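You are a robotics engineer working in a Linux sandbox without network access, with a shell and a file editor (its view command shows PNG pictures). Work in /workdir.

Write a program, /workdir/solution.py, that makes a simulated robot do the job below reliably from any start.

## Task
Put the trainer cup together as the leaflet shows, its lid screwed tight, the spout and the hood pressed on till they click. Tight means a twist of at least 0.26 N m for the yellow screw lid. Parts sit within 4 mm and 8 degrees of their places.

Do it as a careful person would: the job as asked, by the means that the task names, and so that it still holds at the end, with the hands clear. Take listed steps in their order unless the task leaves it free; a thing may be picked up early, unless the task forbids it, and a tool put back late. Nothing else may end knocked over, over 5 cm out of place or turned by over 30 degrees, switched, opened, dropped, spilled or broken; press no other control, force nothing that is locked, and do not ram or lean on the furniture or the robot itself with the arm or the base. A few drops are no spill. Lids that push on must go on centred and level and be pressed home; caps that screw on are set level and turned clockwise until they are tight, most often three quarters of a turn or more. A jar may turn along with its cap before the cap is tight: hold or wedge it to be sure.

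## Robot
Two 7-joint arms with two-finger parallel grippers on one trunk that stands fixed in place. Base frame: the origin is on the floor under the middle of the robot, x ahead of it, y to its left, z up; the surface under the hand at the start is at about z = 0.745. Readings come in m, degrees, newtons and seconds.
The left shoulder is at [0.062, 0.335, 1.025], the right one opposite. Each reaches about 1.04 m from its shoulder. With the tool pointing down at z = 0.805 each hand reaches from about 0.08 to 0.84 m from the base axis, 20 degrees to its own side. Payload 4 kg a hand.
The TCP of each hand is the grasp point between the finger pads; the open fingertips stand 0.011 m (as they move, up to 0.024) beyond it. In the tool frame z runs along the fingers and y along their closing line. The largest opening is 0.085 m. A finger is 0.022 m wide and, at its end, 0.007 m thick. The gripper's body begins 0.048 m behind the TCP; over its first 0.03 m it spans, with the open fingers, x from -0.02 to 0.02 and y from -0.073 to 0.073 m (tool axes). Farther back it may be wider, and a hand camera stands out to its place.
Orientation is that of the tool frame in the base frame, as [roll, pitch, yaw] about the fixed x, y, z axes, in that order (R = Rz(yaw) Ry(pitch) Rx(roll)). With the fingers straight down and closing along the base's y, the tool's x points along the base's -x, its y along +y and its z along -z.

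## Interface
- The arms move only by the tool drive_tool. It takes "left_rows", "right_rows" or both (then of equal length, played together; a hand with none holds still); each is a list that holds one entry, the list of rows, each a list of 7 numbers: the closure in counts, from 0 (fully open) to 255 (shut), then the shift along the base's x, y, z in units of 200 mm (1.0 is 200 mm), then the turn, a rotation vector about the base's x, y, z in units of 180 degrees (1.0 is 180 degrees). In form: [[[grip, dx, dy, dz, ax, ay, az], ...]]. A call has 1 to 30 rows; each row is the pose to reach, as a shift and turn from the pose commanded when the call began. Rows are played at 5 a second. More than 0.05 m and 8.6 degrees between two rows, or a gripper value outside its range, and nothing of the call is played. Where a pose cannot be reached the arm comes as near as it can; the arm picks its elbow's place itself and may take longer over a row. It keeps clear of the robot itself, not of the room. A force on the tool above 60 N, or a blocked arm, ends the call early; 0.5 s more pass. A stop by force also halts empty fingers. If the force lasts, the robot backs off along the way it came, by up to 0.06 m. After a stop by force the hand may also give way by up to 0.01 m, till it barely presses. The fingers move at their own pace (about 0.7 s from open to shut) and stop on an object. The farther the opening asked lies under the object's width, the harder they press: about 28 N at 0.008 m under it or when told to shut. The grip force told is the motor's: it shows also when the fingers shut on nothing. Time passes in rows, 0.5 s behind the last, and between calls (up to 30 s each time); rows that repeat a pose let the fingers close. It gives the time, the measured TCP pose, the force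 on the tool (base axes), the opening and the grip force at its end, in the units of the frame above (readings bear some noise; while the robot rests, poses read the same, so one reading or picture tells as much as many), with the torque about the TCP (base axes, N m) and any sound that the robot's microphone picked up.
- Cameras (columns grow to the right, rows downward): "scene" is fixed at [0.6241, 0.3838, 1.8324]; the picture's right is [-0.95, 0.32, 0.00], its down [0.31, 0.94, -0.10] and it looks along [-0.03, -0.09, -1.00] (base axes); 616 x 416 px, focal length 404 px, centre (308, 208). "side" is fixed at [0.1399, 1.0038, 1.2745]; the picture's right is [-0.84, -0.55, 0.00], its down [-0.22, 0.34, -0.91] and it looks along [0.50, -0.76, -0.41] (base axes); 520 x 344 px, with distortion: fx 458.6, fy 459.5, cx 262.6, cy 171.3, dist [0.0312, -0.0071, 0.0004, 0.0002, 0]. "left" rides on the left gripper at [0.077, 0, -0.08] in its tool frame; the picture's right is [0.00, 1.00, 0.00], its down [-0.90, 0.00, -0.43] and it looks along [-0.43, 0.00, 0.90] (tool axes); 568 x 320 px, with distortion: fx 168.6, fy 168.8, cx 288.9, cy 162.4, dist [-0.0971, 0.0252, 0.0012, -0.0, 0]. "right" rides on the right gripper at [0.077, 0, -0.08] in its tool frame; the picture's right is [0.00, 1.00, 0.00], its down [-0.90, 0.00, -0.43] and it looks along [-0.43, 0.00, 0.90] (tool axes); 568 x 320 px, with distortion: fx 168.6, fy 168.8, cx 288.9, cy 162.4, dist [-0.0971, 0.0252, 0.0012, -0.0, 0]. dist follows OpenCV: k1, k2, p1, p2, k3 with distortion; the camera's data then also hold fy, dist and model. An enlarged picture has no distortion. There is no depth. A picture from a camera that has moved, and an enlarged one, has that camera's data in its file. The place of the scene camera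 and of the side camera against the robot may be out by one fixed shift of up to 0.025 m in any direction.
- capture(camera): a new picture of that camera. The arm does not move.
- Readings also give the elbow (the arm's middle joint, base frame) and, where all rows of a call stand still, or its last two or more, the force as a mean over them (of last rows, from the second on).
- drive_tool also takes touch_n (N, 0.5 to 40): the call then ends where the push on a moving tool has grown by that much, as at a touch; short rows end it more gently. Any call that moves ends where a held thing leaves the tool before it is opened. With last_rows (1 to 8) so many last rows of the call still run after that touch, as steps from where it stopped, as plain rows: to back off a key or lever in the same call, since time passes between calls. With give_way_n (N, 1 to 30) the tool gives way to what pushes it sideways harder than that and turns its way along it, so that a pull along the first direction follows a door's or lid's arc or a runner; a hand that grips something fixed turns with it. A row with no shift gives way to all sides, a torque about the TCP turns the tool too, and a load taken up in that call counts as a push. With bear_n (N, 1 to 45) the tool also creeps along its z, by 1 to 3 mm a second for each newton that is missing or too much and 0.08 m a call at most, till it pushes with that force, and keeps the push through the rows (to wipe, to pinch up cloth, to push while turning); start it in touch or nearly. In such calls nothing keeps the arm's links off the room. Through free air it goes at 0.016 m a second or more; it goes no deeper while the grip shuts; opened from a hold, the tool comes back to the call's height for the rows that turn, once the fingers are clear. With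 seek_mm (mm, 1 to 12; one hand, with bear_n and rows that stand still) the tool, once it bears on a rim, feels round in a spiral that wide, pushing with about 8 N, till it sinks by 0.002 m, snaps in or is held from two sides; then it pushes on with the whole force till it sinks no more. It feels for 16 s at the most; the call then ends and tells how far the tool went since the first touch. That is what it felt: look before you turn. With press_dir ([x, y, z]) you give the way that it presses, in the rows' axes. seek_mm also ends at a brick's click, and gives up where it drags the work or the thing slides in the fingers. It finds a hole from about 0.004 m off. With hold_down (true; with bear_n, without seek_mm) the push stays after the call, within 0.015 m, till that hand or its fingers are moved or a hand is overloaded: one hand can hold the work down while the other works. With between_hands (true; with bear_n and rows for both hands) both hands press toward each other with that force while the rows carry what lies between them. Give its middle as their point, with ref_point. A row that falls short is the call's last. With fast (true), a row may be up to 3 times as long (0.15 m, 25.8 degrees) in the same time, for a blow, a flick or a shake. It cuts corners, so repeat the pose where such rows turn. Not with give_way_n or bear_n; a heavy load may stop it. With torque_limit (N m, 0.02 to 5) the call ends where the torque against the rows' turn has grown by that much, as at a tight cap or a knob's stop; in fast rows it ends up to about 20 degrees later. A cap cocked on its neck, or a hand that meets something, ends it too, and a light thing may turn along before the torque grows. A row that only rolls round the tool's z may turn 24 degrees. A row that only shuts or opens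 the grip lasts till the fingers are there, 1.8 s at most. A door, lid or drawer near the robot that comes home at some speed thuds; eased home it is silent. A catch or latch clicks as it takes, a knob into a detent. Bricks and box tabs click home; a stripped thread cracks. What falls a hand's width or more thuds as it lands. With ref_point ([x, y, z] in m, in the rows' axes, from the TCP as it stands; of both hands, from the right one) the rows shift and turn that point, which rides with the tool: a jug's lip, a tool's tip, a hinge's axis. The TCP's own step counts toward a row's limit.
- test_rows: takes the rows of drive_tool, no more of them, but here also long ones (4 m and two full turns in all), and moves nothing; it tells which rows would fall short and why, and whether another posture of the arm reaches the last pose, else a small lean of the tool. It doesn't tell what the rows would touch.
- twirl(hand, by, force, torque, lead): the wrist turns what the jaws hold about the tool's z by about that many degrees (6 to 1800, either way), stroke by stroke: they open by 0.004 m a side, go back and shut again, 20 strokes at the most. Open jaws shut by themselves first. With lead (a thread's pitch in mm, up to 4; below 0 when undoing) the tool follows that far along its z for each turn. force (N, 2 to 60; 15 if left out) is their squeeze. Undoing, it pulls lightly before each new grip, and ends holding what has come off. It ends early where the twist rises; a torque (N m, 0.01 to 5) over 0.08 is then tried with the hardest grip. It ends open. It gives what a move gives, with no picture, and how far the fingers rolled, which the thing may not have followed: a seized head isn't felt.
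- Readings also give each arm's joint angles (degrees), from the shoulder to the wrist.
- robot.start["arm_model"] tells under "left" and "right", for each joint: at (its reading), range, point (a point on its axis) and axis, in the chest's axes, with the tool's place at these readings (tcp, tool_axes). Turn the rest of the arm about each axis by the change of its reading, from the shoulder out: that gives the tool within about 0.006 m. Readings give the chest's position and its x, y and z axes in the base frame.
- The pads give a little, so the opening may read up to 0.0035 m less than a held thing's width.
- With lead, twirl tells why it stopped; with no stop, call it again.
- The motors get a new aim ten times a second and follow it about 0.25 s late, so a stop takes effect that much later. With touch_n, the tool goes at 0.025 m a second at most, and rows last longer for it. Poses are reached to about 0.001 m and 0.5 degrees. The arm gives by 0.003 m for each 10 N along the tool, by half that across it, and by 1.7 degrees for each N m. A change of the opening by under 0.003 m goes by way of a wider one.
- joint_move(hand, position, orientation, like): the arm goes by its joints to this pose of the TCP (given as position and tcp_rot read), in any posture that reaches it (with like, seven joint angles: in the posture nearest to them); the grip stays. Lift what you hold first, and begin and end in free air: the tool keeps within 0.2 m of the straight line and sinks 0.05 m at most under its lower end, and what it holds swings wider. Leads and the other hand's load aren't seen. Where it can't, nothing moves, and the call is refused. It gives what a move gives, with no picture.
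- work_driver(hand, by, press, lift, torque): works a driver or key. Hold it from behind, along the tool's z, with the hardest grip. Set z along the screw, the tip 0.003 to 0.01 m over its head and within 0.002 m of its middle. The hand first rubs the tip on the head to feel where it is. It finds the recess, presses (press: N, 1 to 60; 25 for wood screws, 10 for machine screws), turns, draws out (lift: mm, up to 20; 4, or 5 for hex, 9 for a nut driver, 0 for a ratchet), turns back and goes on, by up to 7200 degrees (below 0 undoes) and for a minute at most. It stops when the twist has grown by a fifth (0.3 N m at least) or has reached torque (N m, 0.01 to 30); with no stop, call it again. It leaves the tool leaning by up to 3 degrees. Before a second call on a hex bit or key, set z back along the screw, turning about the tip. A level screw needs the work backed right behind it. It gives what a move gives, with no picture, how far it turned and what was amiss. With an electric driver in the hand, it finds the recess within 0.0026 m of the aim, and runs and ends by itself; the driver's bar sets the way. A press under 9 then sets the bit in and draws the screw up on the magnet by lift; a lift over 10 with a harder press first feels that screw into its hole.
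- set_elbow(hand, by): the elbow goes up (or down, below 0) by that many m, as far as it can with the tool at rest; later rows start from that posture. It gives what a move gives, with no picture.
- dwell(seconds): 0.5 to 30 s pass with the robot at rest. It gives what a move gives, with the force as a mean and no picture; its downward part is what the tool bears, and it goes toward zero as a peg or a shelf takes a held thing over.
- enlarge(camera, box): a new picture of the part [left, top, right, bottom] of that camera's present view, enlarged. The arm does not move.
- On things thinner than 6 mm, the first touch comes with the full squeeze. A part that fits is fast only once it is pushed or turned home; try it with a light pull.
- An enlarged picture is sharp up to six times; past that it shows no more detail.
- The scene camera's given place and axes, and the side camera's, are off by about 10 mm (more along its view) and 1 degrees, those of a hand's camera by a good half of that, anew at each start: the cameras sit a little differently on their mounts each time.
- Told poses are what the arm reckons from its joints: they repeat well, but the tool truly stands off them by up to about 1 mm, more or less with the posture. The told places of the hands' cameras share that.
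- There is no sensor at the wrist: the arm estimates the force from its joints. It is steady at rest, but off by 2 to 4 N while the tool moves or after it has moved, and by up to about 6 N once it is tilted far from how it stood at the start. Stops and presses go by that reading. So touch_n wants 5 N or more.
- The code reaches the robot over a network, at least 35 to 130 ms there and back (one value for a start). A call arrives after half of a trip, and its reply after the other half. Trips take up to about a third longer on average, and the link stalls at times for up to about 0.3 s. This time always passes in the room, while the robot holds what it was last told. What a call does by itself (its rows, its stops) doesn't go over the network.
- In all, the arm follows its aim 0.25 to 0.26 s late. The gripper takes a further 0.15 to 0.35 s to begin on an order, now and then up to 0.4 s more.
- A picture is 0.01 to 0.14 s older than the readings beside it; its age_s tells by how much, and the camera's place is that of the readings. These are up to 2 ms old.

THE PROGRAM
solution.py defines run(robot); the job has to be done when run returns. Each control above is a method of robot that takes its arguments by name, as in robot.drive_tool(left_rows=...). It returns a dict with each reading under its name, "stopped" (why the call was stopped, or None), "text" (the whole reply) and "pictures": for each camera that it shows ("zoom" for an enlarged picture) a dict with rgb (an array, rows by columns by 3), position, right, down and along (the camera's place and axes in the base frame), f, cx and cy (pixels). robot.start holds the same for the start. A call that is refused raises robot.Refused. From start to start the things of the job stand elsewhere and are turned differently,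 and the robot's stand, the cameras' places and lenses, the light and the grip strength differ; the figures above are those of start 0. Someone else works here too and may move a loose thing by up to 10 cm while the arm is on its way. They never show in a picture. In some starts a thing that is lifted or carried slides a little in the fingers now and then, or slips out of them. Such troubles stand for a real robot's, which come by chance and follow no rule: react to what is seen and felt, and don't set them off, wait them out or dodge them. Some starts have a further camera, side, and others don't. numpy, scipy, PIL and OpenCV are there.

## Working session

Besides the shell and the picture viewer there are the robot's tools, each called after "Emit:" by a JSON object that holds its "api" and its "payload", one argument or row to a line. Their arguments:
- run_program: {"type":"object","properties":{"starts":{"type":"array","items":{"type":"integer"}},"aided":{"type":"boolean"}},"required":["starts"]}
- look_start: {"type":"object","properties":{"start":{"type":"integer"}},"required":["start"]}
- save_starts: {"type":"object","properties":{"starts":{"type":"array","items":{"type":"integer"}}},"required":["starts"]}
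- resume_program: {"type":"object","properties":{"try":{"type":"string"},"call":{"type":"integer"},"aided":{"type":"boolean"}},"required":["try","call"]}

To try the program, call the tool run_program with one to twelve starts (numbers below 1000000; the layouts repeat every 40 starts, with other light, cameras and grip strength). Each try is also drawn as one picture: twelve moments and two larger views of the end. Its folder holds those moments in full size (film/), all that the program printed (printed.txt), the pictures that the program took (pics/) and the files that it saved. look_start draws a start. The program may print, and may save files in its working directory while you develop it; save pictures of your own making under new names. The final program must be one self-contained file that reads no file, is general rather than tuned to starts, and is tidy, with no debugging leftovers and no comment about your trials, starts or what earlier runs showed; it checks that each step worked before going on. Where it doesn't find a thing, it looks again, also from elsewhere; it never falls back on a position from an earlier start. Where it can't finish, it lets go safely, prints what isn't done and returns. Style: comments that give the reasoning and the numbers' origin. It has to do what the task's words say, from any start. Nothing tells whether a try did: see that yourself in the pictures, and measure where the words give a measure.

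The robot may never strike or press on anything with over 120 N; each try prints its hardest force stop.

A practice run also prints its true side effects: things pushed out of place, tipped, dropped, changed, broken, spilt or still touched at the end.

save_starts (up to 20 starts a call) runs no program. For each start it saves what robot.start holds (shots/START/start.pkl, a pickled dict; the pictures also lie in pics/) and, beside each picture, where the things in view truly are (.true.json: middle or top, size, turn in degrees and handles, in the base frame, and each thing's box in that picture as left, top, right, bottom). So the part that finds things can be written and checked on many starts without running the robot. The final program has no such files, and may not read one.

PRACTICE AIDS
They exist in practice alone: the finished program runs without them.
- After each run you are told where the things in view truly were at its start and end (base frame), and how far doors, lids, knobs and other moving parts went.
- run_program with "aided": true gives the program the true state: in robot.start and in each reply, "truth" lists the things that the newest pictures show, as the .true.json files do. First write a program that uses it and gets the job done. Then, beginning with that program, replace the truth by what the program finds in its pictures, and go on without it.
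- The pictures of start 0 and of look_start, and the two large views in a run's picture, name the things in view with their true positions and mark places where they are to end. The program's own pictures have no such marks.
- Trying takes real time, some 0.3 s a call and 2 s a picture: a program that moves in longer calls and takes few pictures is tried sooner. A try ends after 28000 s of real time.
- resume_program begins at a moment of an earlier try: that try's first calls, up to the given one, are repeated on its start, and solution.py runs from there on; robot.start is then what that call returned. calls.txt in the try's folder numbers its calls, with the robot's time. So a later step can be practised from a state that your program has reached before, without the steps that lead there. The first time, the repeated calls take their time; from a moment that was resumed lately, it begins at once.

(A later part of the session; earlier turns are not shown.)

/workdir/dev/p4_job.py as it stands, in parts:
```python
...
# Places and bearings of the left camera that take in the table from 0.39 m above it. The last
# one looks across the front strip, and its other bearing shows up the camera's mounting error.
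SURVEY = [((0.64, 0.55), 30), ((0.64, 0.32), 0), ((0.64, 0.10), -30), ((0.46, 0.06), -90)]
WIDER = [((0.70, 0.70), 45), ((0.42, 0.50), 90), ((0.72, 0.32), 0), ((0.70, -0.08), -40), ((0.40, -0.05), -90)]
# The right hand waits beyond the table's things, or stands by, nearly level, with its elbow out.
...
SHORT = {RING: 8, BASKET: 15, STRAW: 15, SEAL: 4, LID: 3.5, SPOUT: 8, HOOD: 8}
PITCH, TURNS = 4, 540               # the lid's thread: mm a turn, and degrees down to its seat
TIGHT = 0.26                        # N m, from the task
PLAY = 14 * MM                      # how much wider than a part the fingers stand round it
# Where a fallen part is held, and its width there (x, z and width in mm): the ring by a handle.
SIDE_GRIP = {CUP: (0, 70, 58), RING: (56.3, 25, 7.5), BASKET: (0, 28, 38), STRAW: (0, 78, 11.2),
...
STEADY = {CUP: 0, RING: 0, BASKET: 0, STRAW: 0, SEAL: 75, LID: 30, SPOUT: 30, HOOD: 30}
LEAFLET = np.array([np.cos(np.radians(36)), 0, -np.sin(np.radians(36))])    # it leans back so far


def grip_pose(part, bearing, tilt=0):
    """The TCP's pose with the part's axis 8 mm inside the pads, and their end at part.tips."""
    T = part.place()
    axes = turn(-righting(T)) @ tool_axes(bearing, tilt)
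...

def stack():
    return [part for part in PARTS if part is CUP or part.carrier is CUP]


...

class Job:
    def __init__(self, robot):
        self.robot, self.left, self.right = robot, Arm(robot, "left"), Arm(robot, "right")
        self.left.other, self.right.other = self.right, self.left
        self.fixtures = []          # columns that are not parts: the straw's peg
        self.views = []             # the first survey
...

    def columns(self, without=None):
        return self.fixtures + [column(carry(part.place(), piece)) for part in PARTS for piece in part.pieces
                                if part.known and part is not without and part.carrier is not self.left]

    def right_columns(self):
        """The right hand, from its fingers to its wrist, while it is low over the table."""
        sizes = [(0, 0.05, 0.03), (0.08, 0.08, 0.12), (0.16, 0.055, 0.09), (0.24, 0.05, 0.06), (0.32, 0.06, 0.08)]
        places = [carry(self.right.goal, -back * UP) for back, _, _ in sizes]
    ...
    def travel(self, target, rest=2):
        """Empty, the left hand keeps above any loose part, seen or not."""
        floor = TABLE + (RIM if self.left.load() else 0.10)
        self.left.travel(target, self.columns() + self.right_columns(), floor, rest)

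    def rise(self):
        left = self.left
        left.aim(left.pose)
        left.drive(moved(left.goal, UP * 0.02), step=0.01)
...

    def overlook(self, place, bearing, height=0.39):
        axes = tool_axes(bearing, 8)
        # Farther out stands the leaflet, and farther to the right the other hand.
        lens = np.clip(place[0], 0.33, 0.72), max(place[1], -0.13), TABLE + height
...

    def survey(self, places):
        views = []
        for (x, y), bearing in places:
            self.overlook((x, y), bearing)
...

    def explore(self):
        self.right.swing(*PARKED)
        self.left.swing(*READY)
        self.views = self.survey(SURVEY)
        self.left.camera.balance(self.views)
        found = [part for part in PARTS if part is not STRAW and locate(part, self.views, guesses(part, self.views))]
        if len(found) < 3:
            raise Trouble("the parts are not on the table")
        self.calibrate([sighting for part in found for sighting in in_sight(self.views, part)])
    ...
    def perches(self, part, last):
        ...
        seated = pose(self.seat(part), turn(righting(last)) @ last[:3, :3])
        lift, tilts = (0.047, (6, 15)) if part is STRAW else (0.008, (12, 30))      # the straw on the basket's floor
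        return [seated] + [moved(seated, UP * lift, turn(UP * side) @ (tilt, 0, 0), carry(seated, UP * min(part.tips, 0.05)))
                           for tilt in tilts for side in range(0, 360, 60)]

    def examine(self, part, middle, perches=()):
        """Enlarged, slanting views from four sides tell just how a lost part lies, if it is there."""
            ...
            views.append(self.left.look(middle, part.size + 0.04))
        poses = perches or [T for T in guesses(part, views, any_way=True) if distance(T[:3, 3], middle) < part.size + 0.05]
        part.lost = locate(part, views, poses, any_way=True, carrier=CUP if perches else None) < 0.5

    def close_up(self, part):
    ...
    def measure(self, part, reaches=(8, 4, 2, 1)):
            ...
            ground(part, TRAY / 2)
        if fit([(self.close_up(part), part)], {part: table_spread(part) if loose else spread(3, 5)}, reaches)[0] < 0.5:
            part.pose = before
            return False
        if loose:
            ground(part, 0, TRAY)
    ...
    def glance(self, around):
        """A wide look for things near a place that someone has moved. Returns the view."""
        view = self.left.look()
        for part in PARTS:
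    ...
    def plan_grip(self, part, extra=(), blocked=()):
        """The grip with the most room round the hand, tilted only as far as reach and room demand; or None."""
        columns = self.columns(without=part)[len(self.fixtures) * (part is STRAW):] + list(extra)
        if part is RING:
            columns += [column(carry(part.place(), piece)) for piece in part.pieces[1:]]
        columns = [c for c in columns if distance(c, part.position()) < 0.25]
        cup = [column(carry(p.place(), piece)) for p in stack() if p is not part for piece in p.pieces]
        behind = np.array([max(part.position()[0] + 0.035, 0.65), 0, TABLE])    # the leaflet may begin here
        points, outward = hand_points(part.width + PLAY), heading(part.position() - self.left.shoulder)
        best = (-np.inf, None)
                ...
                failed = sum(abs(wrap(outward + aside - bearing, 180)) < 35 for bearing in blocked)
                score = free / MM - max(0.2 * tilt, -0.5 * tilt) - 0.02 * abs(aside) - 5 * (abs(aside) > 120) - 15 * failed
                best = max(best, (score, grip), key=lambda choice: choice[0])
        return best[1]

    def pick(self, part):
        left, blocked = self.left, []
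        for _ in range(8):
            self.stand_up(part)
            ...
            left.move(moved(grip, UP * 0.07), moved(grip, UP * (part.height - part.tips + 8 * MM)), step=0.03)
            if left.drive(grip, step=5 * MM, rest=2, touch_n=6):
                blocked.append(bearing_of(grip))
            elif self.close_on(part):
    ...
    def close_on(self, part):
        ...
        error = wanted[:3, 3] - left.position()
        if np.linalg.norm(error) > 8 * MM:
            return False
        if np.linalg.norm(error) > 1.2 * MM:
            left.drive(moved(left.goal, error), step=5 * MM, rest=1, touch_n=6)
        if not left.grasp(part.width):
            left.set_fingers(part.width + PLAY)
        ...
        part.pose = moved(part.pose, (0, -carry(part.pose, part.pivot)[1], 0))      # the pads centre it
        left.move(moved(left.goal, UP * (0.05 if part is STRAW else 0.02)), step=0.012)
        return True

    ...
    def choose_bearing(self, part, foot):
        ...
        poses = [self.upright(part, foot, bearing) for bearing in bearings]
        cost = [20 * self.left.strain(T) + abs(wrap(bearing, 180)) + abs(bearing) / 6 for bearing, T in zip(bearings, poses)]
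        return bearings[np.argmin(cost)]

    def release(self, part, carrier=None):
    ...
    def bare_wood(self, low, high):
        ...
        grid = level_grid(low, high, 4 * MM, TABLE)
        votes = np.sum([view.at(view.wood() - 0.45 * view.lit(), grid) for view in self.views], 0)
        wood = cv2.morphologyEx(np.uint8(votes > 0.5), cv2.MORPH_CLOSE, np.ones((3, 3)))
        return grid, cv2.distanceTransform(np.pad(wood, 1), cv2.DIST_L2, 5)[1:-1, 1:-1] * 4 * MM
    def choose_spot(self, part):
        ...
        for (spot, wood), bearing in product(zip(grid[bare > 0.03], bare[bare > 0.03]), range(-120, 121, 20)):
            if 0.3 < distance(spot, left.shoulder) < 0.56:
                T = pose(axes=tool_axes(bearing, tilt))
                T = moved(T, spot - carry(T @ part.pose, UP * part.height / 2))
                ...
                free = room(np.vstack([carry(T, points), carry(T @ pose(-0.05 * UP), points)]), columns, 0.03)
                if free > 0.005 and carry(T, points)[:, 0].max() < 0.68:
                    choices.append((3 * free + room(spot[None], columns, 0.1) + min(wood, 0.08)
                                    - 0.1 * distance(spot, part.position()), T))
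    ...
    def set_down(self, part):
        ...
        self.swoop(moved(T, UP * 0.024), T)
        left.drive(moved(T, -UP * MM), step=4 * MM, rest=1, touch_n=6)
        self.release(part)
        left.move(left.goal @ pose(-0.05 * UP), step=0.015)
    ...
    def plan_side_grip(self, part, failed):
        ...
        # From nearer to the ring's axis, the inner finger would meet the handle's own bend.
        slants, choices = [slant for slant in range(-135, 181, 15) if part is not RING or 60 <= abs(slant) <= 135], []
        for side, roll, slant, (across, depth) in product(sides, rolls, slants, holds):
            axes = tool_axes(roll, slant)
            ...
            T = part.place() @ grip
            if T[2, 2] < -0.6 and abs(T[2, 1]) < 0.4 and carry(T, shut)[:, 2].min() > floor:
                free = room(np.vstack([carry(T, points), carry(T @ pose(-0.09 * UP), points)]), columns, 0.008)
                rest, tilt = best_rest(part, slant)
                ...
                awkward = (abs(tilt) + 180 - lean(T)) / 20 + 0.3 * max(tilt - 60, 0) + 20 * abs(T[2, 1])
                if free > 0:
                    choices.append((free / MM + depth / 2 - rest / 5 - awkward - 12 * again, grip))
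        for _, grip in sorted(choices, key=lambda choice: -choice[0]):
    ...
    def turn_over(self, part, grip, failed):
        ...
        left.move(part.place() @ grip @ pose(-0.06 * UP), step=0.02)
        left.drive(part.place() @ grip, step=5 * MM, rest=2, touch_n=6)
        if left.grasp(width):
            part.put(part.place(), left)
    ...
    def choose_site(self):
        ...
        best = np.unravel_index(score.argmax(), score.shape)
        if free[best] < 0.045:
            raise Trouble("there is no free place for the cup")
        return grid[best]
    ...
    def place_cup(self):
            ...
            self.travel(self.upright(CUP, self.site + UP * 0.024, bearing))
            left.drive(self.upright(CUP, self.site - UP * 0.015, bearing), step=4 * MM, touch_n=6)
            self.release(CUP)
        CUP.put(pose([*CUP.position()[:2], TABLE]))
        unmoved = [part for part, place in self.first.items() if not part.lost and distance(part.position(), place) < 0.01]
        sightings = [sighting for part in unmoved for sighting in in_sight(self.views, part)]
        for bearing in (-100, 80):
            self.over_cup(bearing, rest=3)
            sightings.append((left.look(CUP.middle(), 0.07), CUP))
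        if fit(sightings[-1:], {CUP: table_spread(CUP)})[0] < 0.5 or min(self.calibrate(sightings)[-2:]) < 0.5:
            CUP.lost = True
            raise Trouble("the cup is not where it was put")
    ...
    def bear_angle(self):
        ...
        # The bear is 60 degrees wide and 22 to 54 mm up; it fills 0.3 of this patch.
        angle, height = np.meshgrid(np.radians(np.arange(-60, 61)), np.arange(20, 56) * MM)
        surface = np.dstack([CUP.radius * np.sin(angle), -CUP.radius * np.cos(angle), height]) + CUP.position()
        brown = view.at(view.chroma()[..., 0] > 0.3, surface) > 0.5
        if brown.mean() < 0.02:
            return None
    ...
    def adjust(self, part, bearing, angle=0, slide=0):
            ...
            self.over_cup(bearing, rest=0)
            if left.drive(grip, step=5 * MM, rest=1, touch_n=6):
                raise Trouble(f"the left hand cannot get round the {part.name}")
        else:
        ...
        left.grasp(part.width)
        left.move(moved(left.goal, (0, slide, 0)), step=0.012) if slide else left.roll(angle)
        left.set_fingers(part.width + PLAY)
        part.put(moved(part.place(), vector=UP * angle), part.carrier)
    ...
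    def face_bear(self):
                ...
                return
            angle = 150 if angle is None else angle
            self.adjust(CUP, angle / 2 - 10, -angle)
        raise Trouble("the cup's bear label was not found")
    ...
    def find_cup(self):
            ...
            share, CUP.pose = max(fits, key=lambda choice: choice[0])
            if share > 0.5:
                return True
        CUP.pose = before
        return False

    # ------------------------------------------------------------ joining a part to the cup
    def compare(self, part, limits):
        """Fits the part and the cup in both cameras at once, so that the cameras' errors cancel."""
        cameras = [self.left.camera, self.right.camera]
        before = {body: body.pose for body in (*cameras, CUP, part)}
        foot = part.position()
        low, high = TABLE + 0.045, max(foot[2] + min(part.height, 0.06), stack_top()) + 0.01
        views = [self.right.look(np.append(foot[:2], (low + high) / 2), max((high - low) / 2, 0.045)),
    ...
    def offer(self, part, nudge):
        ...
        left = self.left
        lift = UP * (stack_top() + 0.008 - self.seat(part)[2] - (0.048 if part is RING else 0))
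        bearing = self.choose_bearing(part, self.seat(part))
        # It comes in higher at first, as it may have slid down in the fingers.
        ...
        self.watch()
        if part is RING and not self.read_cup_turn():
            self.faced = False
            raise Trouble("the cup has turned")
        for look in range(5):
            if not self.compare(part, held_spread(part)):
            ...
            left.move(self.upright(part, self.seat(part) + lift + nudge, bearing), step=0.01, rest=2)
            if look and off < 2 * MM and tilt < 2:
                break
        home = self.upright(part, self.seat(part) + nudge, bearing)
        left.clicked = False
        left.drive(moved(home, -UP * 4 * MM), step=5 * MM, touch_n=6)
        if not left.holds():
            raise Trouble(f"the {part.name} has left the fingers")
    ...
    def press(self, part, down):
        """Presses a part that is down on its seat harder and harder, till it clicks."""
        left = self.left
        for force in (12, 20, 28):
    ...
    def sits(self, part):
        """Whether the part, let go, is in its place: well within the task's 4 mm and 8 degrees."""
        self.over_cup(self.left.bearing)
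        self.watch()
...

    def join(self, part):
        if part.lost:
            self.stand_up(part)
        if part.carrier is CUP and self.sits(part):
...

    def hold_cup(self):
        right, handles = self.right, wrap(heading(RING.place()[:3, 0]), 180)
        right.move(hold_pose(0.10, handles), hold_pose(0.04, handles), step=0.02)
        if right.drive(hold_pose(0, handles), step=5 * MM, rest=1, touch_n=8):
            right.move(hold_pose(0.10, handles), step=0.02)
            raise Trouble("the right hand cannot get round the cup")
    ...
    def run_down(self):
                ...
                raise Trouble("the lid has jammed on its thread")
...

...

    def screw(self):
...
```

```bash
cd /workdir && python3 - <<'E'
def edit(p,pairs):
    s=open(p).read()
    for a,b in pairs:
        assert s.count(a)==1,(p,s.count(a),a); s=s.replace(a,b)
    open(p,'w').write(s)

edit('dev/p4_job.py',[
('''# one looks across the front strip, and its other bearing shows up the camera's mounting error.
''','''# one looks across the front strip, and its other bearing shows up the camera's mounting error.
# The wider ones fill in the corners of the arm's reach, for a part that is not found.
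'''),
('''PITCH, TURNS = 4, 540               # the lid's thread: mm a turn, and degrees down to its seat
''','''PITCH, TURNS = 4, 540               # the lid's thread: mm a turn, and degrees for the 6 mm down to its seat
'''),
('''PLAY = 14 * MM                      # how much wider than a part the fingers stand round it
''','''PLAY = 14 * MM                      # the fingers open so much wider than a part: thrice a close look's error a side
'''),
('''LEAFLET = np.array([np.cos(np.radians(36)), 0, -np.sin(np.radians(36))])    # it leans back so far
''','''LEAFLET = np.array([np.cos(np.radians(36)), 0, -np.sin(np.radians(36))])    # its normal: it leans back 36 degrees
'''),
('''    """The TCP's pose with the part's axis 8 mm inside the pads, and their end at part.tips."""
''','''    """The TCP's pose with the part's axis 8 mm inside the pads, and their lowest corner at about part.tips."""
'''),
('''def stack():
''','''def stack():
    """The cup and all that has been put on it."""
'''),
('''class Job:
    def __init__(self, robot):
''','''class Job:
    """The work, step by step. A step that finds something amiss raises Trouble, and is taken again."""

    def __init__(self, robot):
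'''),
('''    def columns(self, without=None):
''','''    def columns(self, without=None):
        """All that stands on the table, as obstacles."""
'''),
('''        """The right hand, from its fingers to its wrist, while it is low over the table."""
''','''        """The right hand while it is low over the table: distance behind its TCP, radius and height."""
'''),
('''        """Empty, the left hand keeps above any loose part, seen or not."""
''','''        """Empty, the left hand keeps 0.1 m up, in case a loose part has been moved unseen."""
'''),
('''    def rise(self):
''','''    def rise(self):
        """Slowly out from among the things, and then up."""
'''),
('''    def overlook(self, place, bearing, height=0.39):
''','''    def overlook(self, place, bearing, height=0.39):
        """Brings the left camera over a place on the table."""
'''),
('''    def survey(self, places):
''','''    def survey(self, places):
        """A wide and an enlarged view from above each place."""
'''),
('''    def explore(self):
        self.right.swing(*PARKED)
''','''    def explore(self):
        """Finds all parts. The straw comes last, since its thin outline needs the camera set."""
        self.right.swing(*PARKED)
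'''),
('''        if len(found) < 3:
''','''        if len(found) < 3:      # too few to set the camera by
'''),
('''        lift, tilts = (0.047, (6, 15)) if part is STRAW else (0.008, (12, 30))      # the straw on the basket's floor
        return [seated] + [moved(seated, UP * lift, turn(UP * side) @ (tilt, 0, 0), carry(seated, UP * min(part.tips, 0.05)))
                           for tilt in tilts for side in range(0, 360, 60)]
''','''        lift, tilts = (0.047, (6, 15)) if part is STRAW else (0.008, (12, 30))      # the straw on the basket's floor
        pivot = carry(seated, UP * min(part.tips, 0.05))
        return [seated] + [moved(seated, UP * lift, turn(UP * side) @ (tilt, 0, 0), pivot)
                           for tilt in tilts for side in range(0, 360, 60)]
'''),
('''        poses = perches or [T for T in guesses(part, views, any_way=True) if distance(T[:3, 3], middle) < part.size + 0.05]
''','''        poses = perches or [T for T in guesses(part, views, any_way=True)
                            if distance(T[:3, 3], middle) < part.size + 0.05]
'''),
('''        if fit([(self.close_up(part), part)], {part: table_spread(part) if loose else spread(3, 5)}, reaches)[0] < 0.5:
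''','''        limits = table_spread(part) if loose else spread(3, 5)
        if fit([(self.close_up(part), part)], {part: limits}, reaches)[0] < part.share:
'''),
('''        """A wide look for things near a place that someone has moved. Returns the view."""
''','''        """A wide look round a place, for parts that someone has moved by up to 0.1 m. Returns the view."""
'''),
('''                    part.pose = before
        return view
''','''                    part.pose = before      # within this look's own error
        return view
'''),
('''        """The grip with the most room round the hand, tilted only as far as reach and room demand; or None."""
''','''        """The grip with the most room round the hand, tilted only as far as reach and room demand; or None.

        The score is in mm of room. A tilt, a wrist turned far aside and a closing line that was
        blocked before each cost some of them.
        """
'''),
('''                score = free / MM - max(0.2 * tilt, -0.5 * tilt) - 0.02 * abs(aside) - 5 * (abs(aside) > 120) - 15 * failed
                best = max(best, (score, grip), key=lambda choice: choice[0])
''','''                cost = max(0.2 * tilt, -0.5 * tilt) + 0.02 * abs(aside) + 5 * (abs(aside) > 120) + 15 * failed
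                best = max(best, (free / MM - cost, grip), key=lambda choice: choice[0])
'''),
('''    def pick(self, part):
''','''    def pick(self, part):
        """Takes a part from above. It is measured anew from 0.09 m, and again between the fingers."""
'''),
('''            if left.drive(grip, step=5 * MM, rest=2, touch_n=6):
''','''            if left.feel(grip, rest=2):
'''),
('''        if np.linalg.norm(error) > 8 * MM:
''','''        if np.linalg.norm(error) > 8 * MM:      # beyond the fingers' play
'''),
('''            left.drive(moved(left.goal, error), step=5 * MM, rest=1, touch_n=6)
''','''            left.feel(moved(left.goal, error))
'''),
('''        left.move(moved(left.goal, UP * (0.05 if part is STRAW else 0.02)), step=0.012)
''','''        left.move(moved(left.goal, UP * (0.05 if part is STRAW else 0.02)), step=0.012)     # the straw off its peg
'''),
('''        cost = [20 * self.left.strain(T) + abs(wrap(bearing, 180)) + abs(bearing) / 6 for bearing, T in zip(bearings, poses)]
        return bearings[np.argmin(cost)]
''','''        strains = np.array([self.left.strain(T) for T in poses])
        return bearings[np.argmin(20 * strains + abs(wrap(bearings, 180)) + abs(bearings) / 6)]
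'''),
('''        votes = np.sum([view.at(view.wood() - 0.45 * view.lit(), grid) for view in self.views], 0)
''','''        # Each view that shows a point votes, for wood a little more strongly than against it.
        votes = np.sum([view.at(view.wood() - 0.45 * view.lit(), grid) for view in self.views], 0)
'''),
('''            if 0.3 < distance(spot, left.shoulder) < 0.56:
''','''            if 0.3 < distance(spot, left.shoulder) < 0.56:      # the middle of the arm's reach
'''),
('''                if free > 0.005 and carry(T, points)[:, 0].max() < 0.68:
''','''                if free > 0.005 and carry(T, points)[:, 0].max() < 0.68:    # short of the leaflet
'''),
('''        left.drive(moved(T, -UP * MM), step=4 * MM, rest=1, touch_n=6)
''','''        left.feel(moved(T, -UP * MM), step=4 * MM)
'''),
('''        slants, choices = [slant for slant in range(-135, 181, 15) if part is not RING or 60 <= abs(slant) <= 135], []
''','''        slants = [slant for slant in range(-135, 181, 15) if part is not RING or 60 <= abs(slant) <= 135]
        choices = []
'''),
('''            if T[2, 2] < -0.6 and abs(T[2, 1]) < 0.4 and carry(T, shut)[:, 2].min() > floor:
''','''            # The hand points more down than sideways, closes about level, and stays off the table.
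            if T[2, 2] < -0.6 and abs(T[2, 1]) < 0.4 and carry(T, shut)[:, 2].min() > floor:
'''),
('''                if free > 0:
''','''                if free > 0:        # scored in mm of room, like a grip from above
'''),
('''        left.drive(part.place() @ grip, step=5 * MM, rest=2, touch_n=6)
''','''        left.feel(part.place() @ grip, rest=2)
'''),
('''        if free[best] < 0.045:
''','''        if free[best] < 0.045:      # the cup's radius, and half as much again
'''),
('''            left.drive(self.upright(CUP, self.site - UP * 0.015, bearing), step=4 * MM, touch_n=6)
''','''            left.feel(self.upright(CUP, self.site - UP * 0.015, bearing), rest=0, step=4 * MM)
'''),
('''        unmoved = [part for part, place in self.first.items() if not part.lost and distance(part.position(), place) < 0.01]
        sightings = [sighting for part in unmoved for sighting in in_sight(self.views, part)]
        for bearing in (-100, 80):
''','''        sightings = [sighting for part, place in self.first.items() for sighting in in_sight(self.views, part)
                     if not part.lost and distance(part.position(), place) < 0.01]
        for bearing in (-100, 80):      # from opposite sides, the left camera's error shows double
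'''),
('''        if fit(sightings[-1:], {CUP: table_spread(CUP)})[0] < 0.5 or min(self.calibrate(sightings)[-2:]) < 0.5:
''','''        if (fit(sightings[-1:], {CUP: table_spread(CUP)})[0] < CUP.share
                or min(self.calibrate(sightings)[-2:]) < CUP.share):
'''),
('''        angle, height = np.meshgrid(np.radians(np.arange(-60, 61)), np.arange(20, 56) * MM)
''','''        angle, height = np.meshgrid(np.radians(np.arange(-60, 61)), np.arange(20, 56) * MM)
'''),
('''        brown = view.at(view.chroma()[..., 0] > 0.3, surface) > 0.5
''','''        brown = view.at(view.chroma()[..., 0] > 0.3, surface) > 0.5     # nothing else on the cup is reddish
'''),
('''            if left.drive(grip, step=5 * MM, rest=1, touch_n=6):
''','''            if left.feel(grip):
'''),
('''        left.move(moved(left.goal, (0, slide, 0)), step=0.012) if slide else left.roll(angle)
''','''        if slide:
            left.move(moved(left.goal, (0, slide, 0)), step=0.012)
        else:
            left.roll(angle)
'''),
('''            angle = 150 if angle is None else angle
''','''            angle = 150 if angle is None else angle     # the camera sees as much of the cup at once
'''),
('''            if share > 0.5:
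                return True
        CUP.pose = before
        return False
''','''            if share > top.share:
                return True
        CUP.pose = before
        return False
'''),
('''        """Fits the part and the cup in both cameras at once, so that the cameras' errors cancel."""
''','''        """Fits the part and the cup in both cameras at once, so that the cameras' errors cancel.

        False if either is not there. From above, the fingers hide much of a part, so less will do.
        """
'''),
('''        lift = UP * (stack_top() + 0.008 - self.seat(part)[2] - (0.048 if part is RING else 0))
''','''        # It hovers 8 mm above the cup; of the ring only the band has to, 48 mm above its foot.
        lift = UP * (stack_top() + 0.008 - self.seat(part)[2] - (0.048 if part is RING else 0))
'''),
('''            if look and off < 2 * MM and tilt < 2:
''','''            if look and off < 2 * MM and tilt < 2:      # so small a last correction needs no check
'''),
('''        left.drive(moved(home, -UP * 4 * MM), step=5 * MM, touch_n=6)
''','''        left.feel(moved(home, -UP * 4 * MM), rest=0)
'''),
('''        """Presses a part that is down on its seat harder and harder, till it clicks."""
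''','''        """Presses a part that is down on its seat till it clicks, at most as hard as the fingers squeeze."""
'''),
('''        """Whether the part, let go, is in its place: well within the task's 4 mm and 8 degrees."""
''','''        """Whether the part, let go, is well within the task's 4 mm and 8 degrees of its place.

        A part that has clicked or is tight can be nowhere else, so its look may be further out.
        """
'''),
('''    def join(self, part):
''','''    def join(self, part):
        """Brings a part from wherever it is now to its place on the cup."""
'''),
('''    def hold_cup(self):
''','''    def hold_cup(self):
        """The right hand's fingers go in between the cup and its handles, and shut."""
'''),
('''        if right.drive(hold_pose(0, handles), step=5 * MM, rest=1, touch_n=8):
''','''        if right.drive(hold_pose(0, handles), step=5 * MM, rest=1, touch_n=TOUCH + 2):     # a level hand reads worse
'''),
('''        if left.bearing < -60:
''','''        if left.bearing < -60:      # the wrist needs room for the last strokes
'''),
('''        while left.bearing > -150:
''','''        while left.bearing > -150:      # near the wrist's end
'''),
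('''    def screw(self):
''','''    def screw(self):
        """Screws the lid tight while the right hand holds the cup, and checks that it has come down."""
'''),
('''            if left.drive(grip_pose(LID, bearing), step=5 * MM, rest=1, touch_n=6):
''','''            if left.feel(grip_pose(LID, bearing)):
'''),
('''        job.recover(let_go=True) if left_over else job.withdraw()
''','''        if left_over:
            job.recover(let_go=True)
        else:
            job.withdraw()
'''),
])
E
dev/build.sh final; awk 'length>120{print FILENAME":"FNR": "length}' dev/p[1-4]*.py; python3 -m pyflakes solution.py 2>&1 | head; python3 - <<'E'
import ast,re
src=open('/workdir/solution.py').read(); t=ast.parse(src)
names=[n.name for n in ast.walk(t) if isinstance(n,(ast.FunctionDef,ast.ClassDef))]+[x.id for n in t.body if isinstance(n,ast.Assign) for tt in n.targets for x in ast.walk(tt) if isinstance(x,ast.Name)]
print('unused:',[n for n in names if len(re.findall(r'\b%s\b'%n,src))<2])
attrs=set(re.findall(r'self\.(\w+)\b',src)); print([a for a in attrs if len(re.findall(r'\.%s\b'%a,src))<2 and a not in names])
E
```

```text
1765 ../solution.py
dev/p4_job.py:253: 121
python3.13: No module named pyflakes
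unused: []
[]
```

```bash
cd /workdir && sed -n 250,256p dev/p4_job.py; python3 - <<'E'
import ast,difflib
def norm(d):
    s=''.join(open('%s/%s'%(d,f)).read() for f in('p1_vision.py','p2_find.py','p3_arm.py','p4_job.py')); t=ast.parse(s)
    for n in ast.walk(t):
        if isinstance(n,(ast.FunctionDef,ast.ClassDef,ast.Module)) and ast.get_docstring(n): n.body=n.body[1:] or [ast.Pass()]
    return ast.unparse(t).split('\n')
for l in difflib.unified_diff(norm('dev_bak_0120'),norm('dev'),n=0,lineterm=''):
    if not l.startswith('@@'): print(l[:1],l[1:].strip()[:190])
E
```

```text
        """A wide look round a place, for parts that someone has moved by up to 0.1 m. Returns the view."""
        view = self.left.look()
        for part in PARTS:
            if part.carrier is None and part is not STRAW and not part.lost and distance(part.position(), around) < 0.25:
                before = part.pose
                poses = [T for T in guesses(part, [view]) if distance(T[:3, 3], before[:3, 3]) < 0.15]
                if locate(part, [view], poses) and distance(part.position(), before[:3, 3]) < 0.012:
- --
+ ++
- def __init__(self, name, colour, pieces, grip, seat, bore=()):
+ def __init__(self, name, colour, pieces, grip, seat, bore=(), share=0.5):
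- self.name, self.pieces, self.bore, self.seat = (name, pieces, list(bore), seat * MM)
+ self.name, self.pieces, self.bore, self.seat, self.share = (name, pieces, list(bore), seat * MM, share)
- CUP = Part('cup', [(-0.16, -0.06), (-2.5, -0.25), (-2.5, -1.5), (-0.16, -1.5)], [circles((28.2, 0), (29, 1), (29, 84), (28, 85)), circles((24, 85), (24, 108))], (48.5, 91), 0)
+ CUP = Part('cup', [(-0.16, -0.06), (-2.5, -0.25), (-2.5, -1.5), (-0.16, -1.5)], [circles((28.2, 0), (29, 1), (29, 84), (28, 85)), circles((24, 85), (24, 108))], (48.5, 91), 0, share=0.35)
- blue = np.where(view.shows(view.project(grid)), view.at(np.log(view.rgb[..., 2] + 8), grid), 9).astype(np.float32)
+ unseen = 9
+ blue = np.float32(np.where(view.shows(view.project(grid)), view.at(np.log(view.rgb[..., 2] + 8), grid), unseen))
- bars.append(middle - np.maximum(*sides) - (cv2.dilate(blue, np.ones((15, 15))) > 8))
+ bars.append(middle - np.maximum(*sides) - (cv2.dilate(blue, np.ones((15, 15))) == unseen))
+ TOUCH = 6
+ 
+ def feel(self, target, rest=1, step=5 * MM):
+ return self.drive(target, step=step, rest=rest, touch_n=TOUCH)
- return [seated] + [moved(seated, UP * lift, turn(UP * side) @ (tilt, 0, 0), carry(seated, UP * min(part.tips, 0.05))) for tilt in tilts for side in range(0, 360, 60)]
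+ pivot = carry(seated, UP * min(part.tips, 0.05))
+ return [seated] + [moved(seated, UP * lift, turn(UP * side) @ (tilt, 0, 0), pivot) for tilt in tilts for side in range(0, 360, 60)]
- if fit([(self.close_up(part), part)], {part: table_spread(part) if loose else spread(3, 5)}, reaches)[0] < 0.5:
+ limits = table_spread(part) if loose else spread(3, 5)
+ if fit([(self.close_up(part), part)], {part: limits}, reaches)[0] < part.share:
- score = free / MM - max(0.2 * tilt, -0.5 * tilt) - 0.02 * abs(aside) - 5 * (abs(aside) > 120) - 15 * failed
- best = max(best, (score, grip), key=lambda choice: choice[0])
+ cost = max(0.2 * tilt, -0.5 * tilt) + 0.02 * abs(aside) + 5 * (abs(aside) > 120) + 15 * failed
+ best = max(best, (free / MM - cost, grip), key=lambda choice: choice[0])
- if left.drive(grip, step=5 * MM, rest=2, touch_n=6):
+ if left.feel(grip, rest=2):
- left.drive(moved(left.goal, error), step=5 * MM, rest=1, touch_n=6)
+ left.feel(moved(left.goal, error))
- cost = [20 * self.left.strain(T) + abs(wrap(bearing, 180)) + abs(bearing) / 6 for bearing, T in zip(bearings, poses)]
- return bearings[np.argmin(cost)]
+ strains = np.array([self.left.strain(T) for T in poses])
+ return bearings[np.argmin(20 * strains + abs(wrap(bearings, 180)) + abs(bearings) / 6)]
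- left.drive(moved(T, -UP * MM), step=4 * MM, rest=1, touch_n=6)
+ left.feel(moved(T, -UP * MM), step=4 * MM)
- slants, choices = ([slant for slant in range(-135, 181, 15) if part is not RING or 60 <= abs(slant) <= 135], [])
+ slants = [slant for slant in range(-135, 181, 15) if part is not RING or 60 <= abs(slant) <= 135]
+ choices = []
- left.drive(part.place() @ grip, step=5 * MM, rest=2, touch_n=6)
+ left.feel(part.place() @ grip, rest=2)
- left.drive(self.upright(CUP, self.site - UP * 0.015, bearing), step=4 * MM, touch_n=6)
+ left.feel(self.upright(CUP, self.site - UP * 0.015, bearing), rest=0, step=4 * MM)
- unmoved = [part for part, place in self.first.items() if not part.lost and distance(part.position(), place) < 0.01]
- sightings = [sighting for part in unmoved for sighting in in_sight(self.views, part)]
+ sightings = [sighting for part, place in self.first.items() for sighting in in_sight(self.views, part) if not part.lost and distance(part.position(), place) < 0.01]
- if fit(sightings[-1:], {CUP: table_spread(CUP)})[0] < 0.5 or min(self.calibrate(sightings)[-2:]) < 0.5:
+ if fit(sightings[-1:], {CUP: table_spread(CUP)})[0] < CUP.share or min(self.calibrate(sightings)[-2:]) < CUP.share:
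- if left.drive(grip, step=5 * MM, rest=1, touch_n=6):
+ if left.feel(grip):
- left.move(moved(left.goal, (0, slide, 0)), step=0.012) if slide else left.roll(angle)
+ if slide:
+ left.move(moved(left.goal, (0, slide, 0)), step=0.012)
+ else:
+ left.roll(angle)
- if share > 0.5:
+ if share > top.share:
- left.drive(moved(home, -UP * 4 * MM), step=5 * MM, touch_n=6)
+ left.feel(moved(home, -UP * 4 * MM), rest=0)
- if right.drive(hold_pose(0, handles), step=5 * MM, rest=1, touch_n=8):
+ if right.drive(hold_pose(0, handles), step=5 * MM, rest=1, touch_n=TOUCH + 2):
- if left.drive(grip_pose(LID, bearing), step=5 * MM, rest=1, touch_n=6):
+ if left.feel(grip_pose(LID, bearing)):
- job.recover(let_go=True) if left_over else job.withdraw()
+ if left_over:
+ job.recover(let_go=True)
+ else:
+ job.withdraw()
```

```bash
cd /workdir && python3 - <<'E'
def edit(p,pairs):
    s=open(p).read()
    for a,b in pairs:
        assert s.count(a)==1,(p,s.count(a),a); s=s.replace(a,b)
    open(p,'w').write(s)
edit('dev/p4_job.py',[
('''        sightings = [sighting for part, place in self.first.items() for sighting in in_sight(self.views, part)
                     if not part.lost and distance(part.position(), place) < 0.01]
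''','''        unmoved = [part for part, place in self.first.items() if distance(part.position(), place) < 0.01]
        sightings = [sighting for part in unmoved if not part.lost for sighting in in_sight(self.views, part)]
'''),
('''        if part is RING and not self.read_cup_turn():
            self.faced = False
            raise Trouble("the cup has turned")
''','''        if part is RING:
            self.faced = False      # unless the cup is seen to stand as it was left
            if not self.read_cup_turn():
                raise Trouble("the cup has turned")
            self.faced = True
'''),
('''            if part.carrier is None and part is not STRAW and not part.lost and distance(part.position(), around) < 0.25:
''','''            loose = part.carrier is None and part is not STRAW and not part.lost
            if loose and distance(part.position(), around) < 0.25:
'''),
])
E
dev/build.sh
```

```text
1858 ../solution.py
```

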